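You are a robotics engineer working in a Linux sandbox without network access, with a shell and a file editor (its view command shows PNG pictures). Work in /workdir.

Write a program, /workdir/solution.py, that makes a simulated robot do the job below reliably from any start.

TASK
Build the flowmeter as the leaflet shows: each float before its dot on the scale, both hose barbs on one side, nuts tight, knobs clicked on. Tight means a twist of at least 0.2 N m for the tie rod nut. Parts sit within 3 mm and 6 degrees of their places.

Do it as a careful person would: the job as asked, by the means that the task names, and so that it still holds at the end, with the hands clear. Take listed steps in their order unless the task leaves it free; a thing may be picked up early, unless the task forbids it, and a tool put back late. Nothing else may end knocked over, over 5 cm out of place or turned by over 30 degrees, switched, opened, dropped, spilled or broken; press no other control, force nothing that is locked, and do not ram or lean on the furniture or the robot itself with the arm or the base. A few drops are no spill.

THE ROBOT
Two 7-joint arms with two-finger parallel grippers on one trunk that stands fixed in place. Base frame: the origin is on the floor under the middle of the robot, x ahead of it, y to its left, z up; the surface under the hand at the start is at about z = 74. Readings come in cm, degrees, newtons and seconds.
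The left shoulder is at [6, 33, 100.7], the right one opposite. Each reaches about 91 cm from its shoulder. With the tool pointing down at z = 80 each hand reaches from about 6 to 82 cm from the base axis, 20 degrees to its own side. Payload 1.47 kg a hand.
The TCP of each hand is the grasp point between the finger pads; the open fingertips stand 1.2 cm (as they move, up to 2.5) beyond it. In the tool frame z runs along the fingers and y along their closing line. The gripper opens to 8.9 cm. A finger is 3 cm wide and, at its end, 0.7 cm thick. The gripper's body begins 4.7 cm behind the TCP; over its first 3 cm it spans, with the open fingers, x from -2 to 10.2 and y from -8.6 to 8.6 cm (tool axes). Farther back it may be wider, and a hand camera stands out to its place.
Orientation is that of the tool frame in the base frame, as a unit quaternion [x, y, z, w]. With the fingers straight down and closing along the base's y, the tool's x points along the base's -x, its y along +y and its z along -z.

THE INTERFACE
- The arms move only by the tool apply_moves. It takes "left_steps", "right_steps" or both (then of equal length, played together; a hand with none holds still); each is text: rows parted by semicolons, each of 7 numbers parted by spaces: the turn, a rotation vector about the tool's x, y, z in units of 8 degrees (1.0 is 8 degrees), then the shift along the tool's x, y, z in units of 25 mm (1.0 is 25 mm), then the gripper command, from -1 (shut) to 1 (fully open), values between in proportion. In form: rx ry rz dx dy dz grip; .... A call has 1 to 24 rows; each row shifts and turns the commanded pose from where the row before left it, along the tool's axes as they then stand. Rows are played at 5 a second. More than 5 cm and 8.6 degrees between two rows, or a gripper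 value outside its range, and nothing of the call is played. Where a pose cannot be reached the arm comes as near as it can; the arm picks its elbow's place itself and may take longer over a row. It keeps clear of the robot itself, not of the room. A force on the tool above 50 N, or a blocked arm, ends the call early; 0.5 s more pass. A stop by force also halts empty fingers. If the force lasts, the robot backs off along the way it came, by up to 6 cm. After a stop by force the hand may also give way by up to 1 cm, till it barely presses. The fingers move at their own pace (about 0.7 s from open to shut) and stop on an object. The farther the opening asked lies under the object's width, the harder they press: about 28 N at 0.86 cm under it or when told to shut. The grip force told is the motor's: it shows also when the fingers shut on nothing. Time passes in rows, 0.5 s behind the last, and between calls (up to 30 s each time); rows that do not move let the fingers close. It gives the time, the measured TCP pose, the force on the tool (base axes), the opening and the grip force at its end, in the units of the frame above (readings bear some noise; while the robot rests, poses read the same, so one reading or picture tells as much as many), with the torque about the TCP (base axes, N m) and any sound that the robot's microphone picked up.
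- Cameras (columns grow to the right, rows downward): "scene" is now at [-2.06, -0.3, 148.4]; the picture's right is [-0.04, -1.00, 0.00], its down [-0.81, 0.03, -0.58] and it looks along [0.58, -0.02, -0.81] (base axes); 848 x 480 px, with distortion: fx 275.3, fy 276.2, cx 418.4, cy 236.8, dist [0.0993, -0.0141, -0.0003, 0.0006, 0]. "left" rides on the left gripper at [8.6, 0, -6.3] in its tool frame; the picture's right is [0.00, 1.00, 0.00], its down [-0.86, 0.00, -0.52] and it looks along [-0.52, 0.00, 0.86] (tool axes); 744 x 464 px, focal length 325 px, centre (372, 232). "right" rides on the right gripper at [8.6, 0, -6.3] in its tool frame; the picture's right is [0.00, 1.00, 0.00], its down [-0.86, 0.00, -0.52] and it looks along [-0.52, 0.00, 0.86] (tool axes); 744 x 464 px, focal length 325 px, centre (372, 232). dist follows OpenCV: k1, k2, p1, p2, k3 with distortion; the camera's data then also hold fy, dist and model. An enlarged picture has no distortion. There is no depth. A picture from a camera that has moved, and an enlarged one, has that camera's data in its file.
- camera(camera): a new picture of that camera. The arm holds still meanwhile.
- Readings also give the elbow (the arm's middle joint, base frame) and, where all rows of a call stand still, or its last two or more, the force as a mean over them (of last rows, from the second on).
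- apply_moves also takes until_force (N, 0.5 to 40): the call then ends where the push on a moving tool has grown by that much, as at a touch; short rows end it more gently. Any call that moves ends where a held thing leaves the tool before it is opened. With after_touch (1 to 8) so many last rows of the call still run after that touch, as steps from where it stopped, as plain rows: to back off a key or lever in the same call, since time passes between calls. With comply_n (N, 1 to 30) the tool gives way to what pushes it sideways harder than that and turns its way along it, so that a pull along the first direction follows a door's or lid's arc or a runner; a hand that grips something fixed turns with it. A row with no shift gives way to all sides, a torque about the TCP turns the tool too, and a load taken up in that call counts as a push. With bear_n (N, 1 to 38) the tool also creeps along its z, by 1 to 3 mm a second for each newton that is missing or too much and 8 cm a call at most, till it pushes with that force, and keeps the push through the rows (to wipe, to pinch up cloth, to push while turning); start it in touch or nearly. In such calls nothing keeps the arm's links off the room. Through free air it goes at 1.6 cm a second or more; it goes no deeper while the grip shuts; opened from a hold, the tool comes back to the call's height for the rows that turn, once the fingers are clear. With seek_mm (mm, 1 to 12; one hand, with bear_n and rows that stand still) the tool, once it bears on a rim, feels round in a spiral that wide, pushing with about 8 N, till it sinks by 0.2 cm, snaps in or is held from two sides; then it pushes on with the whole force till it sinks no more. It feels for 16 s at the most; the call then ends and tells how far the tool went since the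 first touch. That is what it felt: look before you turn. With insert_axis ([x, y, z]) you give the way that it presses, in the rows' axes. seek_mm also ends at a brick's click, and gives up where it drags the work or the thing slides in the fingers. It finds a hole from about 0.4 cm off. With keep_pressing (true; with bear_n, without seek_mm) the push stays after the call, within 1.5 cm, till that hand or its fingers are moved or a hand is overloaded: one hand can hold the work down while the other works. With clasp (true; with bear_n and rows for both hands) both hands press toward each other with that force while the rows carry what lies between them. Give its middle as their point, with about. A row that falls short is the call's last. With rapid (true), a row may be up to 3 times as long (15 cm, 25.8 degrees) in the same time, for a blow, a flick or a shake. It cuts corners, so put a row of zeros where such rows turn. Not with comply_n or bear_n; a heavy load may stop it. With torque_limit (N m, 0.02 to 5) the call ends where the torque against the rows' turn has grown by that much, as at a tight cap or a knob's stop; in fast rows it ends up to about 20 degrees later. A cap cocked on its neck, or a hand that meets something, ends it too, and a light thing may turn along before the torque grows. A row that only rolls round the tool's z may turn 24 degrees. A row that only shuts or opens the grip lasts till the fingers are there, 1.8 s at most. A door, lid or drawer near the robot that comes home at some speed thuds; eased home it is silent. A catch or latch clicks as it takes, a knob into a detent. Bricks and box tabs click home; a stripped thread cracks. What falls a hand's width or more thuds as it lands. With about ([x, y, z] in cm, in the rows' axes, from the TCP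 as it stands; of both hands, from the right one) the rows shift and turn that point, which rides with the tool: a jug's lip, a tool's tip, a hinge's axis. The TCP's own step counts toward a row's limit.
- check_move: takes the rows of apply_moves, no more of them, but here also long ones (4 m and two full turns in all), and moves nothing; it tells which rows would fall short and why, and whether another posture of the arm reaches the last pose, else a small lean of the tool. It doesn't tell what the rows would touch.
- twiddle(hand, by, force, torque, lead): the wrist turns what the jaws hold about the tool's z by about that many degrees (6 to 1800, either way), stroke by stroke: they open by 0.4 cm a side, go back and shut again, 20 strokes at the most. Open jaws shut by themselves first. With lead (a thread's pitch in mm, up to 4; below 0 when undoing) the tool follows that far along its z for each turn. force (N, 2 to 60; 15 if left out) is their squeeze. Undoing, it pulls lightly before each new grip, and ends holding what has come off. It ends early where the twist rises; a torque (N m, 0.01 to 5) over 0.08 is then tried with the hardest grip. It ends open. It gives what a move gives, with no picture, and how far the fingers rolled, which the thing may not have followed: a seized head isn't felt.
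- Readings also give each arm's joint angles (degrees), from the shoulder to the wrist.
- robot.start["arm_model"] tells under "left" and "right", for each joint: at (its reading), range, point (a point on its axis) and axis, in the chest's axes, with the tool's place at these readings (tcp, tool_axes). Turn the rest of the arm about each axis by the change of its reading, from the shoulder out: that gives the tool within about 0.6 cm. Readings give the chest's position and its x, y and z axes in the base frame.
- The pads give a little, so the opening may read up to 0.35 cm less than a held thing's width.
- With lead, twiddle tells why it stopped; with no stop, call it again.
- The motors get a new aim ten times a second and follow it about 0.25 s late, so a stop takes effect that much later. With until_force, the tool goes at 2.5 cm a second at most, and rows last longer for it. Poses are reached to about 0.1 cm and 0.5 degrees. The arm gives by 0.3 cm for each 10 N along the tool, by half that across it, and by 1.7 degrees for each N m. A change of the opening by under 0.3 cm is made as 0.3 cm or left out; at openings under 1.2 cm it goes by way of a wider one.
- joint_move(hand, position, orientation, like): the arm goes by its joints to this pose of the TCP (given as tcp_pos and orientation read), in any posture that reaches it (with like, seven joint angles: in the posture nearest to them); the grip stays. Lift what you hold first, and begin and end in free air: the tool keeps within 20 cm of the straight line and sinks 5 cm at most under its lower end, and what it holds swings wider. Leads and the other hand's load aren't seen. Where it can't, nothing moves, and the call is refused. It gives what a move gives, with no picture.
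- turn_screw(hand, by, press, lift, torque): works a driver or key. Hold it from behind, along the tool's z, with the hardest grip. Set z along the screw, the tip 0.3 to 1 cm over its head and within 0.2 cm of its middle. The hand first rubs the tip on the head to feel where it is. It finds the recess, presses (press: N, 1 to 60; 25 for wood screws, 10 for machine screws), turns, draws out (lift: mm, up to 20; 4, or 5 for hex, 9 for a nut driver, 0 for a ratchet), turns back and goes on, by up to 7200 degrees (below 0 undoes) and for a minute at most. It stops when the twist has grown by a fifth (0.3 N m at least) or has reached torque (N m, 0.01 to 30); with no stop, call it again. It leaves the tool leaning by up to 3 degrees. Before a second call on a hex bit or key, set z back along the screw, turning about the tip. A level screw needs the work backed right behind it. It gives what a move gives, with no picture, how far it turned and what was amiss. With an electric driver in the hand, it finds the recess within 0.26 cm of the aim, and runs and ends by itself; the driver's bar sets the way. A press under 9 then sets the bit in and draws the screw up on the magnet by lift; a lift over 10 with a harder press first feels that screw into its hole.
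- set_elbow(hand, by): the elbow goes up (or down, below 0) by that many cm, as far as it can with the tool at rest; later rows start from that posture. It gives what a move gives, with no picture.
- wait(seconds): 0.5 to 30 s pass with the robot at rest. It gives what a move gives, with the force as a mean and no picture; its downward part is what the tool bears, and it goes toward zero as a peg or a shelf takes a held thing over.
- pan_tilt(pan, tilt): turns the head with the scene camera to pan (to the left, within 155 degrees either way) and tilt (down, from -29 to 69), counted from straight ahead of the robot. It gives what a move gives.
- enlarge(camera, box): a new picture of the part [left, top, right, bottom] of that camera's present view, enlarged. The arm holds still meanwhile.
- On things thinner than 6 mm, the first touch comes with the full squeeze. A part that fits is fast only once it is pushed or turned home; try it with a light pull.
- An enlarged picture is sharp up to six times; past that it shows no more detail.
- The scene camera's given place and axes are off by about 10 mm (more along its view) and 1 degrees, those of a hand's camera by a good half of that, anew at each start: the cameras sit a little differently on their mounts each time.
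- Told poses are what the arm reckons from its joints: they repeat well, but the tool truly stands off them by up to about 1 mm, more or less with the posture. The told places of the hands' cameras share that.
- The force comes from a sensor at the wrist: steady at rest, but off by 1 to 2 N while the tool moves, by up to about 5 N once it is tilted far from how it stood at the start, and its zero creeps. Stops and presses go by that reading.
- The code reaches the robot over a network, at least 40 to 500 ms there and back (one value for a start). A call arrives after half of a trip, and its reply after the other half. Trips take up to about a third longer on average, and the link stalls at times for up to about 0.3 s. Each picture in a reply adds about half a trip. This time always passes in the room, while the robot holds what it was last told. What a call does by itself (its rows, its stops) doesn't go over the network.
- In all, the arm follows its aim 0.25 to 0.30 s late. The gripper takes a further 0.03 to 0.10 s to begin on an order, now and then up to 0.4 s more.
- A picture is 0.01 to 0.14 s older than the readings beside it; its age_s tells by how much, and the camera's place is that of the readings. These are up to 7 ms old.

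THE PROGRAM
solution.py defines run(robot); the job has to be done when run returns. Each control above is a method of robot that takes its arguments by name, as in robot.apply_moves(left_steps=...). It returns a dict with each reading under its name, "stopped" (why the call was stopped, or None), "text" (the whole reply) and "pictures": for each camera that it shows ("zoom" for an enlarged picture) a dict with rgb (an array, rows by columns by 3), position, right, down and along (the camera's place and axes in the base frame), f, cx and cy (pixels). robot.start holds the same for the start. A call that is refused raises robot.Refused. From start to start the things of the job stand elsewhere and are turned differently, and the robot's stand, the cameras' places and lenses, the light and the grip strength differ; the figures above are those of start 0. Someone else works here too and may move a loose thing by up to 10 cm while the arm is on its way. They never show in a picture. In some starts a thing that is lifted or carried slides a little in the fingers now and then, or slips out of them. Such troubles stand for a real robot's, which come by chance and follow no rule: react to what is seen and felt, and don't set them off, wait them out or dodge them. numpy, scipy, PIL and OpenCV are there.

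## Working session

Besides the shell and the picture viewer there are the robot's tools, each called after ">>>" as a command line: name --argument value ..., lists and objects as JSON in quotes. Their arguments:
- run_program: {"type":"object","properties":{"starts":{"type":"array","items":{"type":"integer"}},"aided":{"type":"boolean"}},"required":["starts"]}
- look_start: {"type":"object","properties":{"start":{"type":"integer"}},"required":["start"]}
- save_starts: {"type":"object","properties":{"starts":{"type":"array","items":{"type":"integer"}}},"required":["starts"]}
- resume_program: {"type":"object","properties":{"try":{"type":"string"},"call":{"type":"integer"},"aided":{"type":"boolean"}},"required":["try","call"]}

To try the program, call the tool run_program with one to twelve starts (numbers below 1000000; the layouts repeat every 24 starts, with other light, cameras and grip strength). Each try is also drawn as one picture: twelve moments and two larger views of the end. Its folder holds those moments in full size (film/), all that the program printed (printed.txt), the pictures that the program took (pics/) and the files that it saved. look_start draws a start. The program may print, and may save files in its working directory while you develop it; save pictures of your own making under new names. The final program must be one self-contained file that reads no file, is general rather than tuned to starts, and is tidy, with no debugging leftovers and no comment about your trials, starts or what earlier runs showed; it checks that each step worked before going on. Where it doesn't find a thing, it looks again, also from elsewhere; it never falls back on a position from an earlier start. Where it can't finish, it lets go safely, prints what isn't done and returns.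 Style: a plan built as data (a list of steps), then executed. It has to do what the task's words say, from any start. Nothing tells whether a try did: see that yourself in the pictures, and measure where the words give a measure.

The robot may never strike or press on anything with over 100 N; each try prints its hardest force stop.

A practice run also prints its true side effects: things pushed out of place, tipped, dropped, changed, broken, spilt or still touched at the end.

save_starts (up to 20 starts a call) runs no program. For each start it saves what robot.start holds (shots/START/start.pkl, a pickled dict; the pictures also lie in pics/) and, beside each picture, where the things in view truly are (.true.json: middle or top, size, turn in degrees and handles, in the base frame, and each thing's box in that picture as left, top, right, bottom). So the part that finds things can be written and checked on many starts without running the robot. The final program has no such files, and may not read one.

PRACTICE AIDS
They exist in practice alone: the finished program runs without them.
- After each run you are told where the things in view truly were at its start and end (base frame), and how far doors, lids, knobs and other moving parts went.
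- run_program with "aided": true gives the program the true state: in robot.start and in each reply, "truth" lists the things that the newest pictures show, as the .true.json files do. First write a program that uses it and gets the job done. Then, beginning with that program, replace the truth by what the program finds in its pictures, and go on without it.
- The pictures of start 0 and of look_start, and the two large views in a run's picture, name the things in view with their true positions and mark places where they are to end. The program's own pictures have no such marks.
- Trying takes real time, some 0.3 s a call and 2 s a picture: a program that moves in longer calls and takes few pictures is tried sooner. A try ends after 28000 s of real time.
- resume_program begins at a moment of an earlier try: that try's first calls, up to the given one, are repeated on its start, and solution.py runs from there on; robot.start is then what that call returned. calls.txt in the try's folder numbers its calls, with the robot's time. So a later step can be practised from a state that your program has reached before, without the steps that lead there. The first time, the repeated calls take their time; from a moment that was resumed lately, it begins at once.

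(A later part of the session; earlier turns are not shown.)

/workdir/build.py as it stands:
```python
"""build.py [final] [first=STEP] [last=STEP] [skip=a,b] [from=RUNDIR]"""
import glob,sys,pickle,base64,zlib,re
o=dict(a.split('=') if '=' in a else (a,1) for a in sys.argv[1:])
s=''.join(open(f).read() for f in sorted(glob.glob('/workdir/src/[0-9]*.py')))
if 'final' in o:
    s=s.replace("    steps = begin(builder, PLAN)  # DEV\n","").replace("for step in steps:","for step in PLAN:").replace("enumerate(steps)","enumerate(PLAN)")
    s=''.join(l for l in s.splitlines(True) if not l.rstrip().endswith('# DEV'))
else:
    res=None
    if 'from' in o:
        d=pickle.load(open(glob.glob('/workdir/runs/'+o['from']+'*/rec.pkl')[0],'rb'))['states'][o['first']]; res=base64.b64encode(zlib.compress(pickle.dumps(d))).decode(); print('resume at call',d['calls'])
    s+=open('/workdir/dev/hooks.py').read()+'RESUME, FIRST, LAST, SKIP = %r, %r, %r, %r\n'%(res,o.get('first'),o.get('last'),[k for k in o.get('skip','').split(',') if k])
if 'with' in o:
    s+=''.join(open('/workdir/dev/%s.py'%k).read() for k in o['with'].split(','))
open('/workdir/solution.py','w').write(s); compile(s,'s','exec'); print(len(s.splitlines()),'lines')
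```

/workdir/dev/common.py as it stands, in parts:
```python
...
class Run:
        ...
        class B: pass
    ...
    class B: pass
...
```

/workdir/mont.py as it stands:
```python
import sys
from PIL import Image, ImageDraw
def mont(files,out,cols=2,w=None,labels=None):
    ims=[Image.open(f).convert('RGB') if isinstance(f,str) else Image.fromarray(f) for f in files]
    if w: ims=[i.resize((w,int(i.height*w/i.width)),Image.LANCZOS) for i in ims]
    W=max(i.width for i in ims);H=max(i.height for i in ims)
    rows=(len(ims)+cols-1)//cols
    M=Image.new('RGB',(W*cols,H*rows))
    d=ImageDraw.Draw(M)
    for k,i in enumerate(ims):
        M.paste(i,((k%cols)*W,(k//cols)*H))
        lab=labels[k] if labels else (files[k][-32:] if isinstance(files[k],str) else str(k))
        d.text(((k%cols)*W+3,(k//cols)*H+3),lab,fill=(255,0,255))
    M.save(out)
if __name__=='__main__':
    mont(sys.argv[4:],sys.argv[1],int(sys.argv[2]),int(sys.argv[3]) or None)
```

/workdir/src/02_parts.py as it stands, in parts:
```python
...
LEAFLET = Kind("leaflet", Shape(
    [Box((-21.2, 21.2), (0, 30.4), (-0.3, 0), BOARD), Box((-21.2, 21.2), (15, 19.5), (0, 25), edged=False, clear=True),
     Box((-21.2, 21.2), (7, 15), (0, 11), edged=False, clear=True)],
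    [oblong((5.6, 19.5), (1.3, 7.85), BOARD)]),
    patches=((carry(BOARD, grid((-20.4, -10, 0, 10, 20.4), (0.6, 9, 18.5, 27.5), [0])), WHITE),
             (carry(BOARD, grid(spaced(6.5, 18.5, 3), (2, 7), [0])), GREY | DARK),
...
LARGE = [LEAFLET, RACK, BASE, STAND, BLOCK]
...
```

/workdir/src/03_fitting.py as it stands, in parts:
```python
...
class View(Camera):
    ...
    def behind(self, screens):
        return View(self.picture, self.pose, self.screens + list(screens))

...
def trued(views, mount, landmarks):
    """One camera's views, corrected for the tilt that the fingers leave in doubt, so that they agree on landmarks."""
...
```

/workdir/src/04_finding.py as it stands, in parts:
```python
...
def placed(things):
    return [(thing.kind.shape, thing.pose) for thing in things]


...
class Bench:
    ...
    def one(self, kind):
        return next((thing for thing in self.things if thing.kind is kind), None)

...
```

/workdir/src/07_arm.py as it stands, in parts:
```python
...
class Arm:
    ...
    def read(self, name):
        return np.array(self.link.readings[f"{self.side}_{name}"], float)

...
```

```bash
cd /workdir && sed -n 300,520p src/09*; cat src/10*
```

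```text
            if kind is slipped or not self.accounted_for(kind):
                self.search(kind)
        for arm in self.carriers():
            if arm.tries != 1 and arm.load.kind not in PLATES:
                self.put_away(arm)

    def give_up(self):
        """Frees the hands and parks them, as far as that can be done."""
        for arm in self.arms:
            with suppress(Setback):
                arm.back_off()
                if arm.load and arm.holds(arm.load.kind):
                    self.put_away(arm)
            with suppress(Setback):
                if arm.load:
                    arm.feel(shift(z=TABLE - arm.aim[2, 3]) @ arm.aim, 3, 0.4)
                    self.let_go(arm)
                self.park(arm)


class Builder(Handler):
    """The skills that the plan's steps name. Each one checks its work and raises Setback if it has failed."""

    def look_round(self):
        """Calibrates the hands' cameras and finds the things of the job."""
        views = [arm.calibrate() for arm in self.arms if arm.mount is MOUNT]
        self.survey(lambda _: all(map(self.accounted_for, STOCK)) and self.bench.dots, views=views)
        self.need(BASE)

    def draw_near(self):
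        """Draws the base within easy reach by its tie rods, first moving aside whatever is in the way."""
        for _ in range(14):
            base, = self.need(BASE)
            course = self.planner.course(base)
            if course is None:
                break
            if course.in_the_way:
                self.move_aside(course.in_the_way[0], base.middle, course.ground)
            else:
                self.tow(base, course)

    def tow(self, base, course):
        arm, rod, on_base, self.watch = course.arm, course.rod * X, inverse(base.pose) @ course.grip, base.middle
        log("tow", course.rod, course.bearing, course.length, arm.side, lean_of(course.grip))  # DEV
        self.travel(arm, shift(z=ROD_LOOK_HEIGHT) @ course.grip, ROD.opening)
        self.refit(base, [arm.look()])
        self.close_on(arm, base.pose @ on_base, ROD)
        start = arm.pose
        way = carry(base.pose @ tow(course.rod, course.bearing, course.length), rod) - carry(base.pose, rod)
        try:
            stopped = arm.feel(frame(way) @ arm.aim, 25, 0.45)
        finally:
            self.bench.move(base, base.pose @ tow(course.rod, course.bearing, apart(start, arm.pose)[0]))
            arm.grip(ROD.release)
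        arm.back_off()
        self.refit(base, [arm.look()], (0.8, 0.8, 0, 0, 0, 20), base.pose @ frame(rod))
        if stopped:
            raise Setback("the base met something on its way")

    def place(self, seat):
        """Puts a part into its seat, fetching it unless a hand still holds it. Gives the arm and the part's aim."""
        for _ in range(5):
            base, = self.need(BASE)
            goal = seat_goal(seat, base.pose)
            for arm in self.carriers():
                arm.tries += 1
                return arm, self.deliver(arm, goal)
            things = self.need(seat.kind)
            if lies_flat(things[0]) and not self.planner.transfer(things[0], goal):
                self.slide_out(things[0], goal)
                continue
            transfer = self.fetch([thing for thing in things if thing.on is base] or things,
                                  partial(self.planner.transfer, goal=goal), partial(self.planner.detour, goal=goal))
            if transfer.goal is not goal:
                self.set_down(transfer.arm, transfer.goal)
        raise Setback(f"the {seat.kind.name} does not come to stand as it should")

    def book(self, thing, seat):
        """Notes a part as built in."""
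        base = self.bench.one(BASE)
        spin = heading_of(base.pose[:3, :3].T @ thing.pose[:3, 0]) if thing.kind.round else 0
        thing.pose, thing.on, thing.seat, thing.fallen = base.pose @ flat(*seat.place, spin), base, seat, False

    def sight_part(self, arm, thing):
        """Looks for a part at its seat. Tells whether it is in it, and gives its pose if it shows elsewhere nearby."""
        kind, seated = thing.kind, thing.pose
        middle = carry(seated, (kind.shape.middle if kind in FLOATS else kind.shape.high)[2] * Z)
        view = arm.look(middle, 7) if kind.round else arm.look()
        if kind in FLOATS:
            share = (view.lookup(view.picture.classify(1.5), carry(seated, kind.shape.cloud)) == kind.colour).mean()
            log("float", share)  # DEV
            return share > 0.2, None
        view, yaw = view.behind(self.neighbours(thing)), 0.5 * (not kind.round)
        best = fit([view], kind.shape, seated, (0.15, 0.15, 0.15, 0, 0, 0), (0, 0, 0, 1.5, 1.5, yaw), seated)
        log("verify", kind.name, best, inverse(seated) @ best.pose)  # DEV
        if best.support < 0.7:
            best = prefer(best, fit([view], kind.shape, seated @ shift(z=0.7), (0.6, 0.6, 0.8, 6, 6, 0),
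                                    (0, 0, 0, 0, 0, yaw), seated, 5), 0.15)
            log("wide", kind.name, best, inverse(seated) @ best.pose)  # DEV
        if best.support < 0.55:
            return False, None
        distance, angle = apart(seated, best.pose)
        return distance < 0.35 and angle < 5, best.pose

    def check_seat(self, thing):
        """As sight_part, but from other sides too if need be."""
        (base,), seat, found = self.need(BASE), thing.seat, None
        arm = min(self.arms, key=lambda arm: np.linalg.norm(arm.pose[:3, 3] - thing.middle))
        top = carry(base.pose, (*seat.place[:2], max(seat.mouth, seat.place[2] + thing.kind.shape.high[2])))
        facing = (lambda ways: np.abs(ways @ base.pose[:3, 1]) > 0.33) if thing.kind in PLATES else None
        for look in range(3):
            if look or facing or np.linalg.norm(arm.pose[:3, 3] - top) > 9:
                self.refit(base, [self.look_at(arm, top, facing)])
            sits, pose = self.sight_part(arm, thing)
            if sits:
                return True, pose
            found = found if pose is None else pose
        return False, found

    def confirm(self, seat):
        """Checks that a part sits in its seat. If not, it counts as loose again."""
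        thing = self.bench.occupant(seat)
        sits, pose = self.check_seat(thing)
        if sits:
            return
        if pose is not None:
            thing.pose, thing.seat = pose, None
            raise Setback(f"the {thing.kind.name} does not sit right")
        self.bench.forget(thing)
        found = self.search(thing.kind, limit=4)
        if found is None:
            print(f"The {thing.kind.name} was felt to go in, but it does not show clearly.")
            self.bench.things.append(thing)
        elif np.linalg.norm(found.middle - thing.middle) < 0.35 and angle_between(found.pose[:3, 2], Z) < 5:
            self.book(found, seat)
        else:
            raise Setback(f"the {thing.kind.name} has fallen off")

    def install(self, seat):
        arm, _ = self.place(seat)
        self.book(self.let_go(arm), seat)

    def drop_float(self, seat):
        """Installs the float that has the colour of the scale's dot behind that tube."""
        if not self.survey(lambda _: self.bench.dots, self.need(SCALE)[0].middle):
            raise Setback("the dots on the scale cannot be read")
        seat = replace(seat, kind=self.bench.dots[seat.place[0]])
        if not self.accounted_for(seat.kind):
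            fallen_in = Thing(seat.kind, np.eye(4))
            self.book(fallen_in, seat)
            if self.check_seat(fallen_in)[0]:
                self.bench.things.append(fallen_in)
                return
        self.install(seat)

    def screw_on(self, seat):
        """Starts a nut on its rod, centres the hand on the rod, and turns until the twist has risen."""
        arm, target = self.place(seat)
        nut, arm.load, stopped = arm.load, None, None
        log("nut hold", nut.pose)  # DEV
        for angle in (240, 1440, 1440, 1440, 1440, 1440):
            stopped = self.link.call("twiddle", hand=arm.side, by=angle, force=20, torque=NUT_TORQUE_NM,
                                     lead=NUT_PITCH_MM)["stopped"]
            arm.aim, arm.opening = arm.pose, arm.width
            log("twiddle", extra(self.link.readings), (arm.pose @ nut.pose - target)[:3, 3], arm.pose[:2, 3] - target[:2, 3])  # DEV
            if stopped or (arm.pose @ nut.pose)[2, 3] < target[2, 3] - seat.drop - 0.5:
                break
            arm.follow([flat(*target[:2, 3], arm.aim[2, 3], heading_of(arm.aim[:3, 0])) @ turn(X, 180)])
        arm.load = nut
        thing = self.let_go(arm)
        if "twist" not in (stopped or ""):
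            self.bench.forget(thing)
            raise Setback("the nut has not become tight")
        self.book(thing, seat)

    def click_on(self, seat):
        """Sets a knob on its stem and presses it with the shut fingers until it is heard to snap on."""
        self.link.sounds = ""
        arm, target = self.place(seat)
        thing = self.let_go(arm)
        thing.on = self.bench.one(BASE)
        on_top = frame(carry(target, KNOB.shape.high[2] * Z), arm.aim[:3, :3]) @ shift(z=-fingertip(0))
        arm.grip(0.0)
        arm.follow([shift(z=0.8) @ on_top], step=1.0)
        at_rest = arm.read("force")
        arm.feel(shift(z=-1.2) @ on_top, 6, 0.12)
        for _ in range(14):
            push = arm.read("force") - at_rest
            log("press", self.link.sounds, arm.pose[:3, 3] - on_top[:3, 3], push)  # DEV
            if self.link.clicked() or push[2] > KNOB_PRESS or arm.play([shift(*0.03 * push[:2], -0.3) @ arm.aim]):
                break
        arm.follow([shift(z=2.0) @ on_top], step=1.0)
        arm.grip(KNOB.release)
        if not self.link.clicked():
            raise Setback("the knob has not clicked on")
        self.book(thing, seat)

    def stand_back(self):
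        for arm in self.arms:
            self.park(arm)


# ---------------------------------------------------------------- the plan

@dataclass
class Step:
    name: str
    skill: callable
    seat: Seat = None


ATTEMPTS = 12
PLAN = [
    Step("look round", Builder.look_round),
    Step("base within reach", Builder.draw_near),
    *(Step(f"seal cup {n}", Builder.install, Seat(CUP, (x, 0, FLOOR), DECK, DECK, drop=0.35, firm=False))
      for n, x in enumerate(COLUMNS, 1)),
    *(Step(f"flow tube {n}", Builder.install, Seat(TUBE, (x, 0, 2.6), 4.5, 4.5, into=CUP, lean=40))
      for n, x in enumerate(COLUMNS, 1)),
    *(Step(f"float {n}", Builder.drop_float, Seat(None, (x, 0, 5.2), 13.1, 13.1, 0.85, TUBE, 7.3, firm=False, push=5))
      for n, x in enumerate(COLUMNS, 1)),
    *(Step(f"float stop {n}", Builder.install, Seat(STOP, (x, 0, 12.4), 13.1, 13.1, 0.45, TUBE))
      for n, x in enumerate(COLUMNS, 1)),
    Step("tube guard", Builder.install, Seat(GUARD, (0, -SLOT, FLOOR), DECK, DECK, lean=50, push=4)),
    Step("scale plate", Builder.install, Seat(SCALE, (0, SLOT, FLOOR), DECK, DECK, lean=50, push=4)),
    Step("valve block", Builder.install, Seat(BLOCK, (0, 0, SHOULDER), ROD_TOP, SHOULDER, lean=40, push=6)),
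    *(Step(f"nut {n}", Builder.screw_on, Seat(NUT, (x, 0, 15.7), ROD_TOP, ROD_TOP, drop=0.7, lean=1, push=4))
      for n, x in enumerate(RODS, 1)),
    *(Step(f"knob {n}", Builder.click_on, Seat(KNOB, (x, 0, 16.15), 17.1, 16.5, into=BLOCK, drop=0.35, lean=1))
      for n, x in enumerate(COLUMNS, 1)),
    Step("stand back", Builder.stand_back),
]


def carry_out(builder, step):
    """Does a step, and begins it anew after each setback. Tells whether it is done."""
    builder.planner.shunned = []
    mark(builder, step)  # DEV
    for attempt in range(ATTEMPTS):
        try:
            if attempt:
                builder.recover()
            if step.seat is None:
                step.skill(builder)
                return True
            if not builder.bench.occupant(step.seat):
                step.skill(builder, step.seat)
            builder.confirm(step.seat)
            return True
        except Setback as setback:
            print(f"{step.name}: {setback}")
    return False


def run(robot):
    builder = Builder(robot)
    steps = begin(builder, PLAN)  # DEV
    for number, step in enumerate(steps):
        if not carry_out(builder, step):
            builder.give_up()
            print("Not done:", ", ".join(step.name for step in PLAN[number:]))
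            return
    print("The flowmeter is built.")
```

```bash
cd /workdir && cat dev/t13.py; echo ------; cat dev/drops_data.py; echo ------; cat dev/fake.py; echo -----; cat dev/u3.py; echo ----; cat dev/drops.py; echo ---; cat dev/t21.py; echo ----; cat dev/hooks.py
```

```text
exec(open('/workdir/dev/fake.py').read()); exec(open('/workdir/dev/drops_data.py').read())
C=drop_cases(); ims=[]; NV=int(sys.argv[1]); sel=list(map(int,sys.argv[2:]))
for k,(R,name,s,calls,T) in enumerate(C):
    if sel and k not in sel: continue
    B=R.bench(name); kind=_KINDS[s['kind']]; t0=time.time()
    V=[R.view(c) for c in calls[:NV]]; near=s['near']
    things=B.near(near*(1,1,0)+TABLE*Z)
    V=[v.behind(placed([B.one(LEAFLET)])) for v in V]
    f=fit_tumbled(V,kind,s['last'],placed(things))
    c=np.array(T['centre']); mid=lambda p:carry(p,kind.shape.middle+(kind is BLOCK)*X*0)
    if not f: print(k,'none'); continue
    print(k,s['kind'],'%.1fs'%(time.time()-t0),'err %.1f sup %.2f/%d'%(np.linalg.norm(mid(f.pose)-c),f.support,f.tested),'tilt %d/%.0f yaw %d/%.0f'%(T['tilt'],angle_between(f.pose[:3,2],Z),T['yaw'],heading_of(f.pose[:3,0])),'swung %.0f'%wrap(T['yaw']-heading_of(s['last'][:3,0])),'|',' '.join(re.findall(r'\((0\.\d+, \d+)',_LOG[-1])),flush=True)
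------
def drop_cases(pre='019'):
    out=[]
    for d in sorted(glob.glob('/workdir/runs/'+pre+'*'),key=lambda s:int(s.split('start')[1])):
        R=Run(os.path.basename(d)+'/'[:0]) if False else None
        R=Run.__new__(Run); Run.__init__(R,os.path.basename(d))
        for name,s in R.states.items():
            if name.startswith('after') and 'span' in s:
                calls=[c for c in R.files if s['span'][0]<c<=s['span'][1]]
                T=[t for c in calls for t in R.calls[c-1]['reply'].get('truth',[]) if s['kind'].split()[-1] in t['name']]
                out.append((R,name,s,calls,T[-1] if T else None))
    return out
------
exec(open('/workdir/dev/common.py').read())
KINDS={k.name:k for k in SMALL+LARGE}
class FakeArm:
    def __init__(s,S,h):
        s.side=h; s.chain=Chain(S['arm_model'][h],frame(S['chest position'],np.array(S['chest axes']).T)); s.posture=np.array([0,10,0,100,0,80,0.]); s.aim=s.chain.forward(s.posture[None])[0][0]; s.parked=True; s.load=None
def layout(n):
    L,rim=pickle.load(open('/workdir/tmp/benches.pkl','rb'))[n]; B=Bench(); B.rim=rim; B.bare=B.inland(GROUND)>0
    for name,p in L:
        k=KINDS[name]; t=Thing(k,p)
        if k.colour and any(o.kind.colour and np.linalg.norm(o.middle-t.middle)<2 for o in B.things): continue
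        B.things+=[t]+[Thing(h,p@q,t) for h,q in k.holds]
    S=shot(n); return B,[FakeArm(S,h) for h in('left','right')]
def plot(B,arms,extra=(),title=''):
    s=4; im=np.full((100*s,150*s,3),255,np.uint8); P=lambda p:np.round(np.stack([(75-p[...,1])*s,(90-p[...,0])*s],-1)).astype(np.int32)
    for u in P(GROUND[B.inland(GROUND)>0]): cv2.circle(im,tuple(map(int,u)),2,(235,225,200),-1)
    for a in arms:
        for r in(62,66): cv2.circle(im,tuple(map(int,P(a.chain.shoulder))),r*s,(200,200,255),1)
        cv2.circle(im,tuple(map(int,P(a.chain.shoulder))),10*s,(100,100,100),1)
    for t in B.things:
        col=tuple(map(int,PAL[t.kind.colour])) if t.kind.colour not in(0,WHITE) else (120,120,120)
        for h in t.kind.shape.hulls: cv2.polylines(im,[cv2.convexHull(P(carry(t.pose,h)))],True,col,1,cv2.LINE_AA)
    for sh,p,col in extra:
        for h in sh.hulls: cv2.polylines(im,[cv2.convexHull(P(carry(p,h)))],True,col,1,cv2.LINE_AA)
    cv2.putText(im,title,(5,40),0,.7,(0,0,0),1); return im
class FakeRobot:
    class Refused(Exception): pass
    def __init__(s,start): s.start=start
def cell_at(R,call,st='end'):
    """a Builder with the readings after that call and the state named (or that of a picture call)"""
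    S=dict(R.r['start']); b=Builder(FakeRobot(S))
    for c in R.calls[:call]: b.link.readings.update(c['reply'])
    full=R.states['end']; _load(b,full)
    if st!='end':
        d=R.states[st] if isinstance(st,str) else R.calls[st-1]['state']; bare=b.bench.bare; _load(b,d); b.bench.bare=bare
        for a,l in zip(b.arms,d['loads']): a.load=l and Thing(_KINDS[l[0]],l[1])
    for a in b.arms: a.aim=a.pose
    return b
-----
exec(open('/workdir/dev/fake.py').read())
R=Run('024'); b=cell_at(R,18,18); B=b.bench; a=b.arms[1]; base=B.one(BASE); last=R.states['scale plate']['lasts']['scale plate']
near=B.near(np.array([47,-22,77.])); L=placed(t for t in near if t.kind in LARGE)
for cs in ((5,7,9),(5,7,9,11),(5,7,9,11,13),(7,9,11,13,16),(9,11,13,16,18),(39,41,43),(39,41,43,46)):
    t=time.time(); V=trued([R.view(c) for c in cs],a.mount,L); print(_LOG[-1],time.time()-t); f=fit_tumbled(V,SCALE,last,placed(near)); print(cs,_fmt(f),carry(f.pose,SCALE.shape.middle),angle_between(f.pose[:3,2],Z),heading_of(f.pose[:3,0]),angle_between(f.pose[:3,1],Z),time.time()-t); print(_LOG[-1][:400])
----

# DEV: lets a load go in mid-carry, to try the recovery
import random
_STEP = [None]
_mark = mark
def mark(b, step):
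    _STEP[0] = step.name; _mark(b, step)
_follow = Arm.follow
def _drop_follow(self, *legs, step=4.5):
    share = DROPS.get(_STEP[0])
    if not (self.load and len(legs) == 3 and share is not None):
        return _follow(self, *legs, step=step)
    del DROPS[_STEP[0]]
    start, targets = self.aim, []
    for leg in legs:
        if len(leg) > 1 or max(np.divide(apart(self.aim, leg[0]), (0.05, 0.3))) > 1:
            targets += [self.aim] * bool(targets) + self.rows_along(leg, step); self.aim = targets[-1]
    self.aim = start
    k = int(share * len(targets)); targets = (targets + [targets[-1]] * 4)[:k + 3]
    if len(targets) > 24:
        self.play(targets[:-24]); k -= len(targets) - 24; targets = targets[-24:]
    rows = []
    for n, target in enumerate(targets):
        change, self.aim = inverse(self.aim) @ target, target
        opening = 0.0 if n < k else self.load.kind.release
        rows.append(" ".join(f"{x:.6f}" for x in (*rotation_vector(change) / 8, *change[:3, 3] / 2.5, 2 * opening / FULL_OPENING - 1)))
    at = targets[min(k + 1, len(targets) - 1)] @ self.load.pose
    print('DROP', self.load.kind.name, 'share %.2f' % share, 'at', at[:3, 3] - TABLE * Z, 'in base', carry(inverse(_B[0].bench.one(BASE).pose), at[:3, 3]))
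    self.link.call("apply_moves", **{f"{self.side}_steps": ";".join(rows)})
    self.grip(0.0); self.aim = self.pose; _B[0].dropped = at
    raise Setback("the held thing left the tool")
Arm.follow = _drop_follow
DROPS = {}
---
exec(open('/workdir/dev/fake.py').read()); exec(open('/workdir/dev/drops_data.py').read())
C=drop_cases(); sel=list(map(int,sys.argv[1:])); ims=[]
F=pickle.load(open('tmp/tumbled.pkl','rb')) if os.path.exists('tmp/tumbled.pkl') else {}
for k,(R,name,s,calls,T) in enumerate(C):
    if sel and k not in sel: continue
    kind=_KINDS[s['kind']]; b=cell_at(R,s['span'][1],name); B,P=b.bench,b.planner
    for a in b.arms: a.load=None; a.aim=a.pose
    if k not in F:
        F[k]=fit_tumbled([R.view(c) for c in calls[:4]],kind,s['last'],placed(B.near(s['near']*(1,1,0)+TABLE*Z))).pose; pickle.dump(F,open('tmp/tumbled.pkl','wb'))
    th=B.add_fallen(kind,F[k]); goal=seat_goal(next(x.seat for x in PLAN if x.seat and x.seat.kind is kind),B.one(BASE).pose); t0=time.time(); out=[]; extra_=[]
    tr=P.transfer(th,goal) or P.detour(th,goal)
    if not tr and not lies_flat(th):
        st=kind is BLOCK and stance_of(th.pose) and P.rolling(th) or P.dragging(th)
        out.append('drag '+(st and '%s lean %.0f way %s'%(st.arm.side,lean_of(st.start),st.motions[-1][:2,3]) or 'NONE'))
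        if st:
            extra_.append((kind.shape,th.pose.copy(),(255,150,0))); extra_.append((fingers(0),st.start,(0,150,0))); th.pose=st.motions[-1]@th.pose
            if kind in PLATES and slant(th)>45: th.pose=laid(th,spot_of(th))
    if not tr and lies_flat(th):
        try:
            th.pose=laid(th,spot_of(th)); br=P.brink(th,goal); out.append('brink %s %.0fs'%(place_of(br),time.time()-t0))
            for _ in range(10):
                if max(np.divide(apart(spot_of(th),br),(.7,7)))<1: break
                way=P.slide_way(th,br); st=P.sliding(th,way); extra_.append((kind.shape,th.pose.copy(),(255,0,255)))
                ground = carry(way[::4], grid(*[spaced(-5.4, 5.4, 1.2)] * 2, [0])).reshape(-1, 3); sw=Relief(ground+Z,.6)
                hit=[t for t in B.things if not t.on and t.kind in (*SMALL,BLOCK) and sw.at(t.middle)>TABLE]
                if hit: out.append('sweeps %s'%[t.kind.name for t in hit]); B.forget(*hit)
                if not st: out.append('NOSTROKE'); break
                out.append('%s%.0f'%(st.arm.side[0],lean_of(st.start))); th.pose=st.motions[-1]@th.pose; a=st.arm; a.aim=st.motions[-1]@st.start
            tr=P.transfer(th,goal)
        except Setback as e: out.append(str(e))
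    if tr: extra_+=[(fingers(2.0),tr.pick,(0,150,0)),(BODY,tr.pick,(0,150,0))]
    print(k,s['kind'],T['tilt'],'%.0fs'%(time.time()-t0),out,tr and _fmt(tr)[:60],tr and tr.goal is goal,flush=True)
    if out: ims.append(plot(B,b.arms,extra_+[(kind.shape,th.pose,(255,0,0))],str(k)))
if ims: save('a',ims,3,600)
----


# DEV hooks
import pickle, base64, zlib, time, builtins, traceback
np.set_printoptions(precision=2, suppress=True, linewidth=200)
_B = [None]; _REC = []; _LOG = []; _LOGGING = [False]
def extra(reply):
    return [l[:120] for l in reply['text'].split('\n') if l and not l.startswith(('left', 'right', 'time_s', 'chest', 'head pan'))]
def _fmt(a):
    if isinstance(a, Fit): return 'sup %.2f/%d' % (a.support, a.tested)
    if isinstance(a, Transfer): return '%s %s cost %.1f lean %.0f/%.0f pick %s hdg %.0f/%.0f hold %s to %s' % (a.arm.side, a.thing.kind.name, a.cost, lean_of(a.pick), lean_of(a.place), a.pick[:3, 3], heading_of(a.pick[:3, 0]), heading_of(a.place[:3, 0]), a.hold[:3, 3], a.place[:3, 3])
    if isinstance(a, np.ndarray) and a.shape == (4, 4): return '%s rot %s' % (a[:3, 3], rotation_vector(a).round(1))
    return str(a)
def _stamp():
    return '[%d %.0fs]' % (len(_REC), _B[0].link.readings['time_s']) if _B[0] else ''
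def log(*a):
    line = ' '.join(['  ', _stamp(), *map(_fmt, a)])
    _LOG.append(line)
    if _LOGGING[0]: builtins.print(line)
def print(*a, **k):
    if _B[0]:
        _LOG.append('!! ' + _stamp() + ' ' + ' '.join(map(str, a))); a = (_stamp(), *a)
    builtins.print(*a, **k)
_KINDS = {k.name: k for k in SMALL + LARGE + [TUBE, SCALE, GUARD]}
def _dump(b, full=True):
    T = b.bench.things; seats = [s.seat for s in PLAN]
    ix = lambda t: next((k for k, o in enumerate(T) if o is t), None)
    return dict(calls=len(_REC), things=[(t.kind.name, t.pose.copy(), ix(t.on), next((k for k, s in enumerate(seats) if s and s.place == t.seat.place), None) if t.seat else None, t.lost, t.fallen) for t in T],
                bare=np.packbits(b.bench.bare) if full else None, rim=b.bench.rim, dots={x: k.name for x, k in b.bench.dots.items()}, ahead=b.ahead, lasts={k.name: p for k, p in b.bench.last.items() if k.name in _KINDS},
                loads=[a.load and (a.load.kind.name, a.load.pose.copy()) for a in b.arms],
                arms=[dict(aim=a.aim, opening=a.opening, parked=a.parked, mount=a.mount, table=a.table, lens=a.lens) for a in b.arms])
def _load(b, d):
    T = [Thing(_KINDS[n], p, None, None if s is None else PLAN[s].seat, *l) for n, p, o, s, *l in d['things']]
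    for t, e in zip(T, d['things']): t.on = None if e[2] is None else T[e[2]]
    b.bench.things = T; b.bench.rim = d['rim']; b.bench.dots = {x: _KINDS[n] for x, n in d.get('dots', {}).items()}; b.ahead = d['ahead']; b.watch = None
    b.bench.last = {_KINDS[n]: p for n, p in d.get('lasts', {}).items()}
    if 'last' in d: b.bench.last[_KINDS[d['kind']]] = d['last']
    if d['bare'] is not None: b.bench.bare = np.unpackbits(d['bare'])[:len(GROUND)] > 0
    for a, e in zip(b.arms, d['arms']): a.__dict__.update(e)
_STATES = {}
def mark(b, step):
    _STATES[step.name] = _dump(b)
    _LOG.append('== %s  call %d  t %.0f cpu %.0f' % (step.name, len(_REC), b.link.readings['time_s'], time.process_time()))
_call = Link.call
def _rec_call(self, control, **kw):
    r = _call(self, control, **kw)
    e = {k: v for k, v in r.items() if k not in ('pictures', 'arm_model')}
    e['pictures'] = {c: {**{k: v for k, v in p.items() if k != 'rgb'}, 'sum': int(np.asarray(p['rgb'], np.int64).sum())} for c, p in r.get('pictures', {}).items()}
    _REC.append(dict(control=control, kw=kw, reply=e, aims=[a.aim for a in _B[0].arms], state=_dump(_B[0], False) if control in ('camera', 'enlarge') else None))
    x = [l for l in extra(r) if control in ('apply_moves', 'set_elbow', 'joint_move') and 'changed by as much' not in l]
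    if x: log('  robot:', x)
    return r
Link.call = _rec_call
def begin(b, plan):
    _B[0] = b
    if RESUME:
        d = pickle.loads(zlib.decompress(base64.b64decode(RESUME))); _load(b, d)
        if 'last' in d:
            for a in b.arms: a.aim, a.opening, a.parked = a.pose, a.width, False
    names = [s.name for s in plan]
    return [s for s in plan[names.index(FIRST.replace('after ', '')) if FIRST else 0:names.index(LAST) + 1 if LAST else None] if not any(s.name.startswith(k) for k in SKIP)]
_run = run
def run(robot):
    t = time.process_time()
    try:
        _run(robot)
    except Exception:
        print(traceback.format_exc()[-900:])
    finally:
        b = _B[0]; _STATES['end'] = _dump(b)
        print('END cpu %.0f' % (time.process_time() - t))
        start = {k: v for k, v in robot.start.items() if k != 'pictures'}
        open('log.txt', 'w').write('\n'.join(_LOG) + '\n')
        pickle.dump(dict(start=start, calls=_REC, states=_STATES, opts=(RESUME, FIRST, LAST, SKIP)), open('rec.pkl', 'wb'))
def told(b, kind):
    T = [t for t in b.link.readings.get('truth', []) if kind.name in t['name']]
    return 'TRUTH %s' % [(t['centre'], t['tilt']) for t in T] if T else ''
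```

```bash
cd /workdir && python - <<'E'
s=open('dev/t13.py').read()
s=s.replace("""    V=[v.behind(placed([B.one(LEAFLET)])) for v in V]
""","""    side=R.calls[calls[0]-1]['kw']['camera']; mount=R.states['end']['arms'][side=='right']['mount']
    assert len({R.calls[c-1]['kw']['camera'] for c in calls[:NV]})==1
    V=trued(V,mount,placed(t for t in things if t.kind in LARGE and not t.lost)); tl=_LOG[-1][-60:] if 0 else ''
""")
open('dev/t13.py','w').write(s)
E
python build.py >/dev/null; cat dev/common.py | head -60; (time python dev/t13.py 4) 2>&1 | cut -c1-200
```

```text
import sys,pickle,glob,json,time,os
sys.path.insert(0,'/workdir')
from mont import mont
for f in sorted(glob.glob('/workdir/src/[0-9]*.py')):
    exec(compile(open(f).read(),f,'exec'))
exec(compile(open('/workdir/dev/hooks.py').read(),'/workdir/dev/hooks.py','exec')); RESUME=FIRST=LAST=None; SKIP=[]
np.set_printoptions(precision=3,suppress=True,linewidth=160)
def draw(view,items,col=(255,0,255),im=None):
    im=view.picture.rgb.copy() if im is None else im
    for shape,pose in items:
        _,px,n=view.outline(shape,pose,spacing=4)
        for u in px: cv2.circle(im,(int(round(u[0]*16)),int(round(u[1]*16))),10,col,-1,cv2.LINE_AA,4)
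    return im
PAL=np.zeros((256,3),np.uint8)
for c,v in ((TAN,(190,160,120)),(GREY,(120,120,130)),(DARK,(30,30,30)),(WHITE,(255,255,255)),(GREEN,(0,200,0)),(BLUE,(0,60,255)),(RED,(255,0,0)),(GOLD,(255,220,0))): PAL[c]=v
PAL[0]=(120,0,120)
def toolpose(st,h): return frame(st[h+'_tcp_pos'],Rotation.from_quat(st[h+'_orientation']).as_matrix())
def shot(n): return pickle.load(open(f'/workdir/shots/{n}/start.pkl','rb'))
def truth(n):
    t=json.load(open(f'/workdir/shots/{n}/pics/000_scene.true.json')); return t['things'] if isinstance(t,dict) else t
def geofit(items,G,x,sp,fixed=(),reaches=(8,6,4,3,3,2.5,2,2),gs=.15):
    """items(x) -> [(view, shapefn, pose)]"""
    keys=[k for k in G if k not in fixed]; nx=len(x); x=np.array(x,float)
    from scipy.spatial import cKDTree
    for reach in reaches:
        M=[]
        for v,sf,p in items(x):
            s=sf(G);eye=carry(inverse(p),v.eye); step=max(5/v.scale(carry(p,s.middle)),s.radius/100)
            pts,px,n=v.outline(s,p); off,cl=v.nearest_edges(px,n,reach)
            idx=cKDTree(s.edges(eye,step)[0]).query(pts)[1]
            M.append((eye,step,idx,n,(px*n).sum(1)+off,cl,pts))
        def res(x,g=None):
            return np.concatenate([(v.project(carry(p,pts if g is None else sf(g).edges(e,st)[0][idx]))*n).sum(1)-fo for (v,sf,p),(e,st,idx,n,fo,cl,pts) in zip(items(x),M)])
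        r=res(x); J=np.column_stack([(res(x+1e-4*e)-r)/1e-4 for e in np.eye(nx)]+[(res(x,{**G,k:G[k]+1e-7})-r)/1e-7 for k in keys]); cl=np.concatenate([m[5] for m in M]); d=np.zeros(J.shape[1])
        P=np.r_[np.array(sp,float)**-2,np.ones(len(keys))/gs**2]
        for _ in range(8):
            W=J.T*cl/(1+((r+J@d)/(.3*reach))**2)**2/4; d=-np.linalg.solve(W@J+np.diag(P),W@r+P*np.r_[x,np.zeros(len(keys))])
        x=x+d[:nx]; G={**G,**{k:G[k]+e for k,e in zip(keys,d[nx:])}}
    print({k:round(float(v),3) for k,v in G.items()},'med',np.median(abs(r)))
    return G,x
class Run:
    def __init__(s,pre):
        s.dir=sorted(glob.glob('/workdir/runs/'+pre+'*/rec.pkl'))[0][:-8]; s.r=pickle.load(open(s.dir+'/rec.pkl','rb')); s.calls=s.r['calls']; s.states=s.r['states']
        files=[f for f in sorted(glob.glob(s.dir+'/pics/*.png'),key=lambda f:int(os.path.basename(f).split('_')[0])) if not os.path.basename(f).startswith('000_')]
        s.files={}; pcs=[i for i,c in enumerate(s.calls,1) if c['control'] in('camera','enlarge')]
        if len(files)==len(pcs): s.files=dict(zip(pcs,files))
        else:
            sums={int(cv2.imread(f).astype(np.int64).sum()):f for f in files}
            s.files={i:sums.get(list(s.calls[i-1]['reply']['pictures'].values())[0]['sum']) for i in pcs}
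    def last(s,i,key):
        for c in s.calls[:i][::-1]:
            if key in c['reply']: return c['reply'][key]
        return s.r['start'][key]
    def data(s,i):
        c=s.calls[i-1]; p=dict(list(c['reply']['pictures'].values())[0]); p['rgb']=cv2.imread(s.files[i])[...,::-1]
        if int(p['rgb'].astype(np.int64).sum())!=p['sum']: print('picture differs',i,s.files[i])
        return p
    def tool(s,i,side): return frame(s.last(i,side+'_tcp_pos'),Rotation.from_quat(s.last(i,side+'_orientation')).as_matrix())
    def view(s,i):
        side=s.calls[i-1]['kw']['camera']; a=s.states['end']['arms'][side=='right']; tool=s.tool(i,side)
Traceback (most recent call last):
  File "/workdir/dev/t13.py", line 9, in <module>
    assert len({R.calls[c-1]['kw']['camera'] for c in calls[:NV]})==1
           ^^^^^^^^^^^^^^^^^^^^^^^^^^^^^^^^^^^^^^^^^^^^^^^^^^^^^^^^^^
AssertionError

real	0m0.962s
user	0m1.093s
sys	0m0.068s
```

```bash
cd /workdir && python - <<'E'
s=open('dev/t13.py').read()
a=s.index("    side=R.calls"); b=s.index("    f=fit_tumbled")
s=s[:a]+"""    sides=[R.calls[c-1]['kw']['camera'] for c in calls[:NV]]
    V=[w for sd in ('left','right') if sd in sides for w in trued([v for v,q in zip(V,sides) if q==sd],R.states['end']['arms'][sd=='right']['mount'],placed(t for t in things if t.kind in LARGE and not t.lost))]
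"""+s[b:]
open('dev/t13.py','w').write(s)
E
(time python dev/t13.py 4) 2>&1 | cut -c1-200
```

```text
0 scale plate 8.1s err 0.1 sup 0.80/465 tilt 0/0 yaw 66/67 swung -18 | 0.8, 465 0.78, 465 0.41, 342 0.44, 399 0.41, 466 0.54, 329
1 valve block 19.7s err 0.1 sup 0.82/1246 tilt 14/13 yaw -138/-138 swung 31 | 0.9, 467 0.89, 467 0.33, 1247 0.37, 1314 0.38, 959 0.42, 760
2 scale plate 7.9s err 0.5 sup 0.61/326 tilt 0/5 yaw -1/-1 swung -0 | 0.61, 326 0.45, 332 0.47, 372 0.45, 351 0.43, 360 0.49, 412
3 valve block 14.3s err 27.5 sup 0.40/1126 tilt 16/35 yaw -121/-91 swung -107 | 0.4, 1110 0.39, 1097 0.42, 363 0.41, 1168 0.17, 1019 0.41, 780
4 tube guard 9.8s err 0.6 sup 0.57/741 tilt 0/2 yaw -90/-89 swung 0 | 0.58, 723 0.45, 817 0.49, 867 0.51, 784 0.52, 844 0.49, 866
5 scale plate 9.1s err 11.2 sup 0.76/434 tilt 0/0 yaw -90/-89 swung 0 | 0.78, 396 0.76, 435 0.62, 437 0.61, 399 0.58, 439 0.59, 427
6 valve block 21.3s err 0.3 sup 0.62/1207 tilt 8/13 yaw -117/-117 swung -24 | 0.56, 436 0.5, 407 0.41, 445 0.6, 453 0.52, 312 0.46, 1072
7 scale plate 8.8s err 0.2 sup 0.71/332 tilt 22/23 yaw -150/-150 swung 0 | 0.7, 336 0.5, 452 0.45, 394 0.39, 396 0.56, 268 0.42, 393
8 valve block 21.3s err 0.7 sup 0.50/1176 tilt 0/27 yaw -159/-159 swung -9 | 0.56, 407 0.56, 453 0.44, 613 0.44, 645 0.41, 488 0.34, 1159
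9 scale plate 8.3s err 0.2 sup 0.76/389 tilt 9/9 yaw 113/113 swung 0 | 0.76, 388 0.47, 419 0.58, 303 0.47, 456 0.54, 466 0.57, 460
10 valve block 22.8s err 0.1 sup 0.65/1218 tilt 5/5 yaw 162/162 swung 24 | 0.75, 407 0.76, 433 0.54, 606 0.36, 914 0.51, 675 0.6, 473
11 tube guard 6.9s err 0.3 sup 0.66/619 tilt 0/1 yaw -93/-93 swung -0 | 0.67, 615 0.69, 329 0.46, 597 0.35, 736 0.53, 755 0.38, 773
12 scale plate 6.9s err 0.2 sup 0.90/423 tilt 72/72 yaw -106/-106 swung 32 | 0.9, 423 0.43, 400 0.39, 448 0.47, 418 0.49, 326 0.78, 340
13 scale plate 7.2s err 0.1 sup 0.85/400 tilt 90/91 yaw 83/83 swung -16 | 0.85, 400 0.64, 401 0.46, 463 0.42, 445 0.62, 400 0.34, 396
14 tube guard 9.1s err 0.4 sup 0.70/638 tilt 97/96 yaw -152/-152 swung 6 | 0.69, 581 0.63, 700 0.5, 767 0.47, 521 0.42, 801 0.38, 761
15 scale plate 6.6s err 0.1 sup 0.80/366 tilt 105/105 yaw -171/-171 swung -13 | 0.8, 366 0.68, 327 0.64, 301 0.5, 442 0.47, 354 0.46, 439
16 valve block 15.9s err 0.1 sup 0.81/1131 tilt 9/9 yaw -155/-156 swung 3 | 0.81, 1135 0.46, 657 0.25, 828 0.29, 1061 0.37, 730 0.37, 536
17 scale plate 6.2s err 0.3 sup 0.75/356 tilt 90/90 yaw -149/-149 swung 17 | 0.73, 355 0.57, 362 0.62, 223 0.53, 233 0.53, 241 0.28, 299
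18 valve block 17.9s err 0.4 sup 0.58/1170 tilt 8/20 yaw -169/-169 swung 13 | 0.55, 1144 0.46, 481 0.49, 253 0.4, 384 0.44, 538 0.16, 897
19 tube guard 9.8s err 0.3 sup 0.72/643 tilt 21/18 yaw -127/-128 swung -0 | 0.7, 587 0.51, 456 0.64, 821 0.42, 623 0.47, 625 0.59, 469
20 scale plate 7.1s err 0.1 sup 0.85/404 tilt 75/75 yaw -136/-136 swung -8 | 0.85, 404 0.48, 391 0.39, 464 0.41, 421 0.36, 453 0.39, 470
21 valve block 17.4s err 0.1 sup 0.84/647 tilt 90/90 yaw -135/-135 swung 0 | 0.83, 653 0.69, 961 0.62, 497 0.45, 523 0.64, 400 0.33, 1167
22 tube guard 9.9s err 0.1 sup 0.60/700 tilt 86/87 yaw -75/-75 swung 16 | 0.52, 743 0.33, 571 0.42, 578 0.44, 700 0.5, 726 0.27, 610
23 scale plate 7.6s err 0.2 sup 0.71/427 tilt 90/90 yaw -95/-95 swung -3 | 0.72, 427 0.47, 333 0.44, 388 0.48, 367 0.38, 342 0.41, 275
24 valve block 19.3s err 0.1 sup 0.76/1072 tilt 0/0 yaw -70/-70 swung 18 | 0.85, 406 0.45, 517 0.53, 395 0.49, 575 0.62, 468 0.6, 1111
25 scale plate 7.7s err 0.1 sup 0.90/337 tilt 8/8 yaw -1/-1 swung -0 | 0.79, 332 0.57, 395 0.66, 365 0.61, 369 0.48, 295 0.38, 284
26 valve block 21.2s err 0.2 sup 0.73/730 tilt 90/89 yaw 152/152 swung 66 | 0.7, 721 0.58, 444 0.54, 538 0.46, 1157 0.5, 444 0.37, 1107

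real	5m28.914s
user	5m32.006s
sys	0m2.152s
```

```bash
cd /workdir && (time python dev/t21.py 12 13 14 15 17 20 22 23 21 26 7 9 25 19) 2>&1 | cut -c1-260
```

```text
7 scale plate 22 6s ['drag left lean 0 way [ 2.8  -4.85]'] None None
9 scale plate 9 5s ['drag right lean 0 way [-4.85 -2.8 ]'] None None
12 scale plate 72 1s [] left scale plate cost 16.2 lean 62/22 pick [ 51.718 -13.474  True
13 scale plate 90 3s ['brink [  42.824  -23.228 -179.384] 2s', 'r0'] left scale plate cost 12.6 lean 45/8 pick [ 40.288 -21.192   True
14 tube guard 97 5s ['drag right lean 0 way [2.8  4.85]', 'brink [  32.8   12.  -155. ] 3s', "sweeps ['knob']", 'r0', "sweeps ['valve block']", 'l0', 'r0'] left tube guard cost 12.7 lean 45/7 pick [31.393  9.068 82.0 True
15 scale plate 105 3s ['drag right lean 0 way [-5.6  0. ]', 'brink [  33.799  -32.938 -133.264] 1s', 'r0', 'r0'] right scale plate cost 14.8 lean 49/23 pick [ 31.169 -33.52  True
17 scale plate 90 6s ['brink [  23.412  -56.184 -178.264] 3s', "sweeps ['knob']", 'r0', 'r0', 'r0', 'r0', 'r0'] right scale plate cost 13.0 lean 45/8 pick [ 20.962 -58.322  True
19 tube guard 21 3s ['drag right lean 0 way [-4.85  2.8 ]'] None None
20 scale plate 75 7s ['drag right lean 0 way [4.85 2.8 ]', 'brink [ 29.068 -37.804  90.385] 3s', "sweeps ['nut', 'nut', 'knob', 'float stop']", 'r0', "sweeps ['knob']", 'r0', 'r0', 'r0', 'r0', 'r0', 'r15', 'r15', 'r15'] right scale plate cost 12.4 lean 45/8 pi
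21 valve block 90 0s ['drag right lean 0 way [ 2.125 -2.117]'] None None
22 tube guard 86 17s ['drag right lean 0 way [ 4.85 -2.8 ]', 'brink [ 41.023 -74.146 -99.66 ] 10s', "sweeps ['knob']", 'r0', 'r0', 'r0', 'r0', 'r0', 'r0', 'r0', 'r0'] right tube guard cost 12.3 lean 45/7 pick [ 38.568 -76.278   True
23 scale plate 90 18s ['drag right lean 0 way [-2.8  -4.85]', 'brink [  64.106  -77.567 -116.565] 9s', "sweeps ['nut', 'nut']", 'r0', 'r0', 'r0', 'r0', 'r0', 'r0', 'r0', 'r0', 'r15'] right scale plate cost 16.1 lean 52/30 pick [ 61.34  -78.948 True
25 scale plate 8 2s ['drag right lean 0 way [0.  5.6]'] None None
26 valve block 90 0s ['drag right lean 0 way [0.  5.6]'] None None

real	1m18.716s
user	1m22.577s
sys	0m0.433s
```

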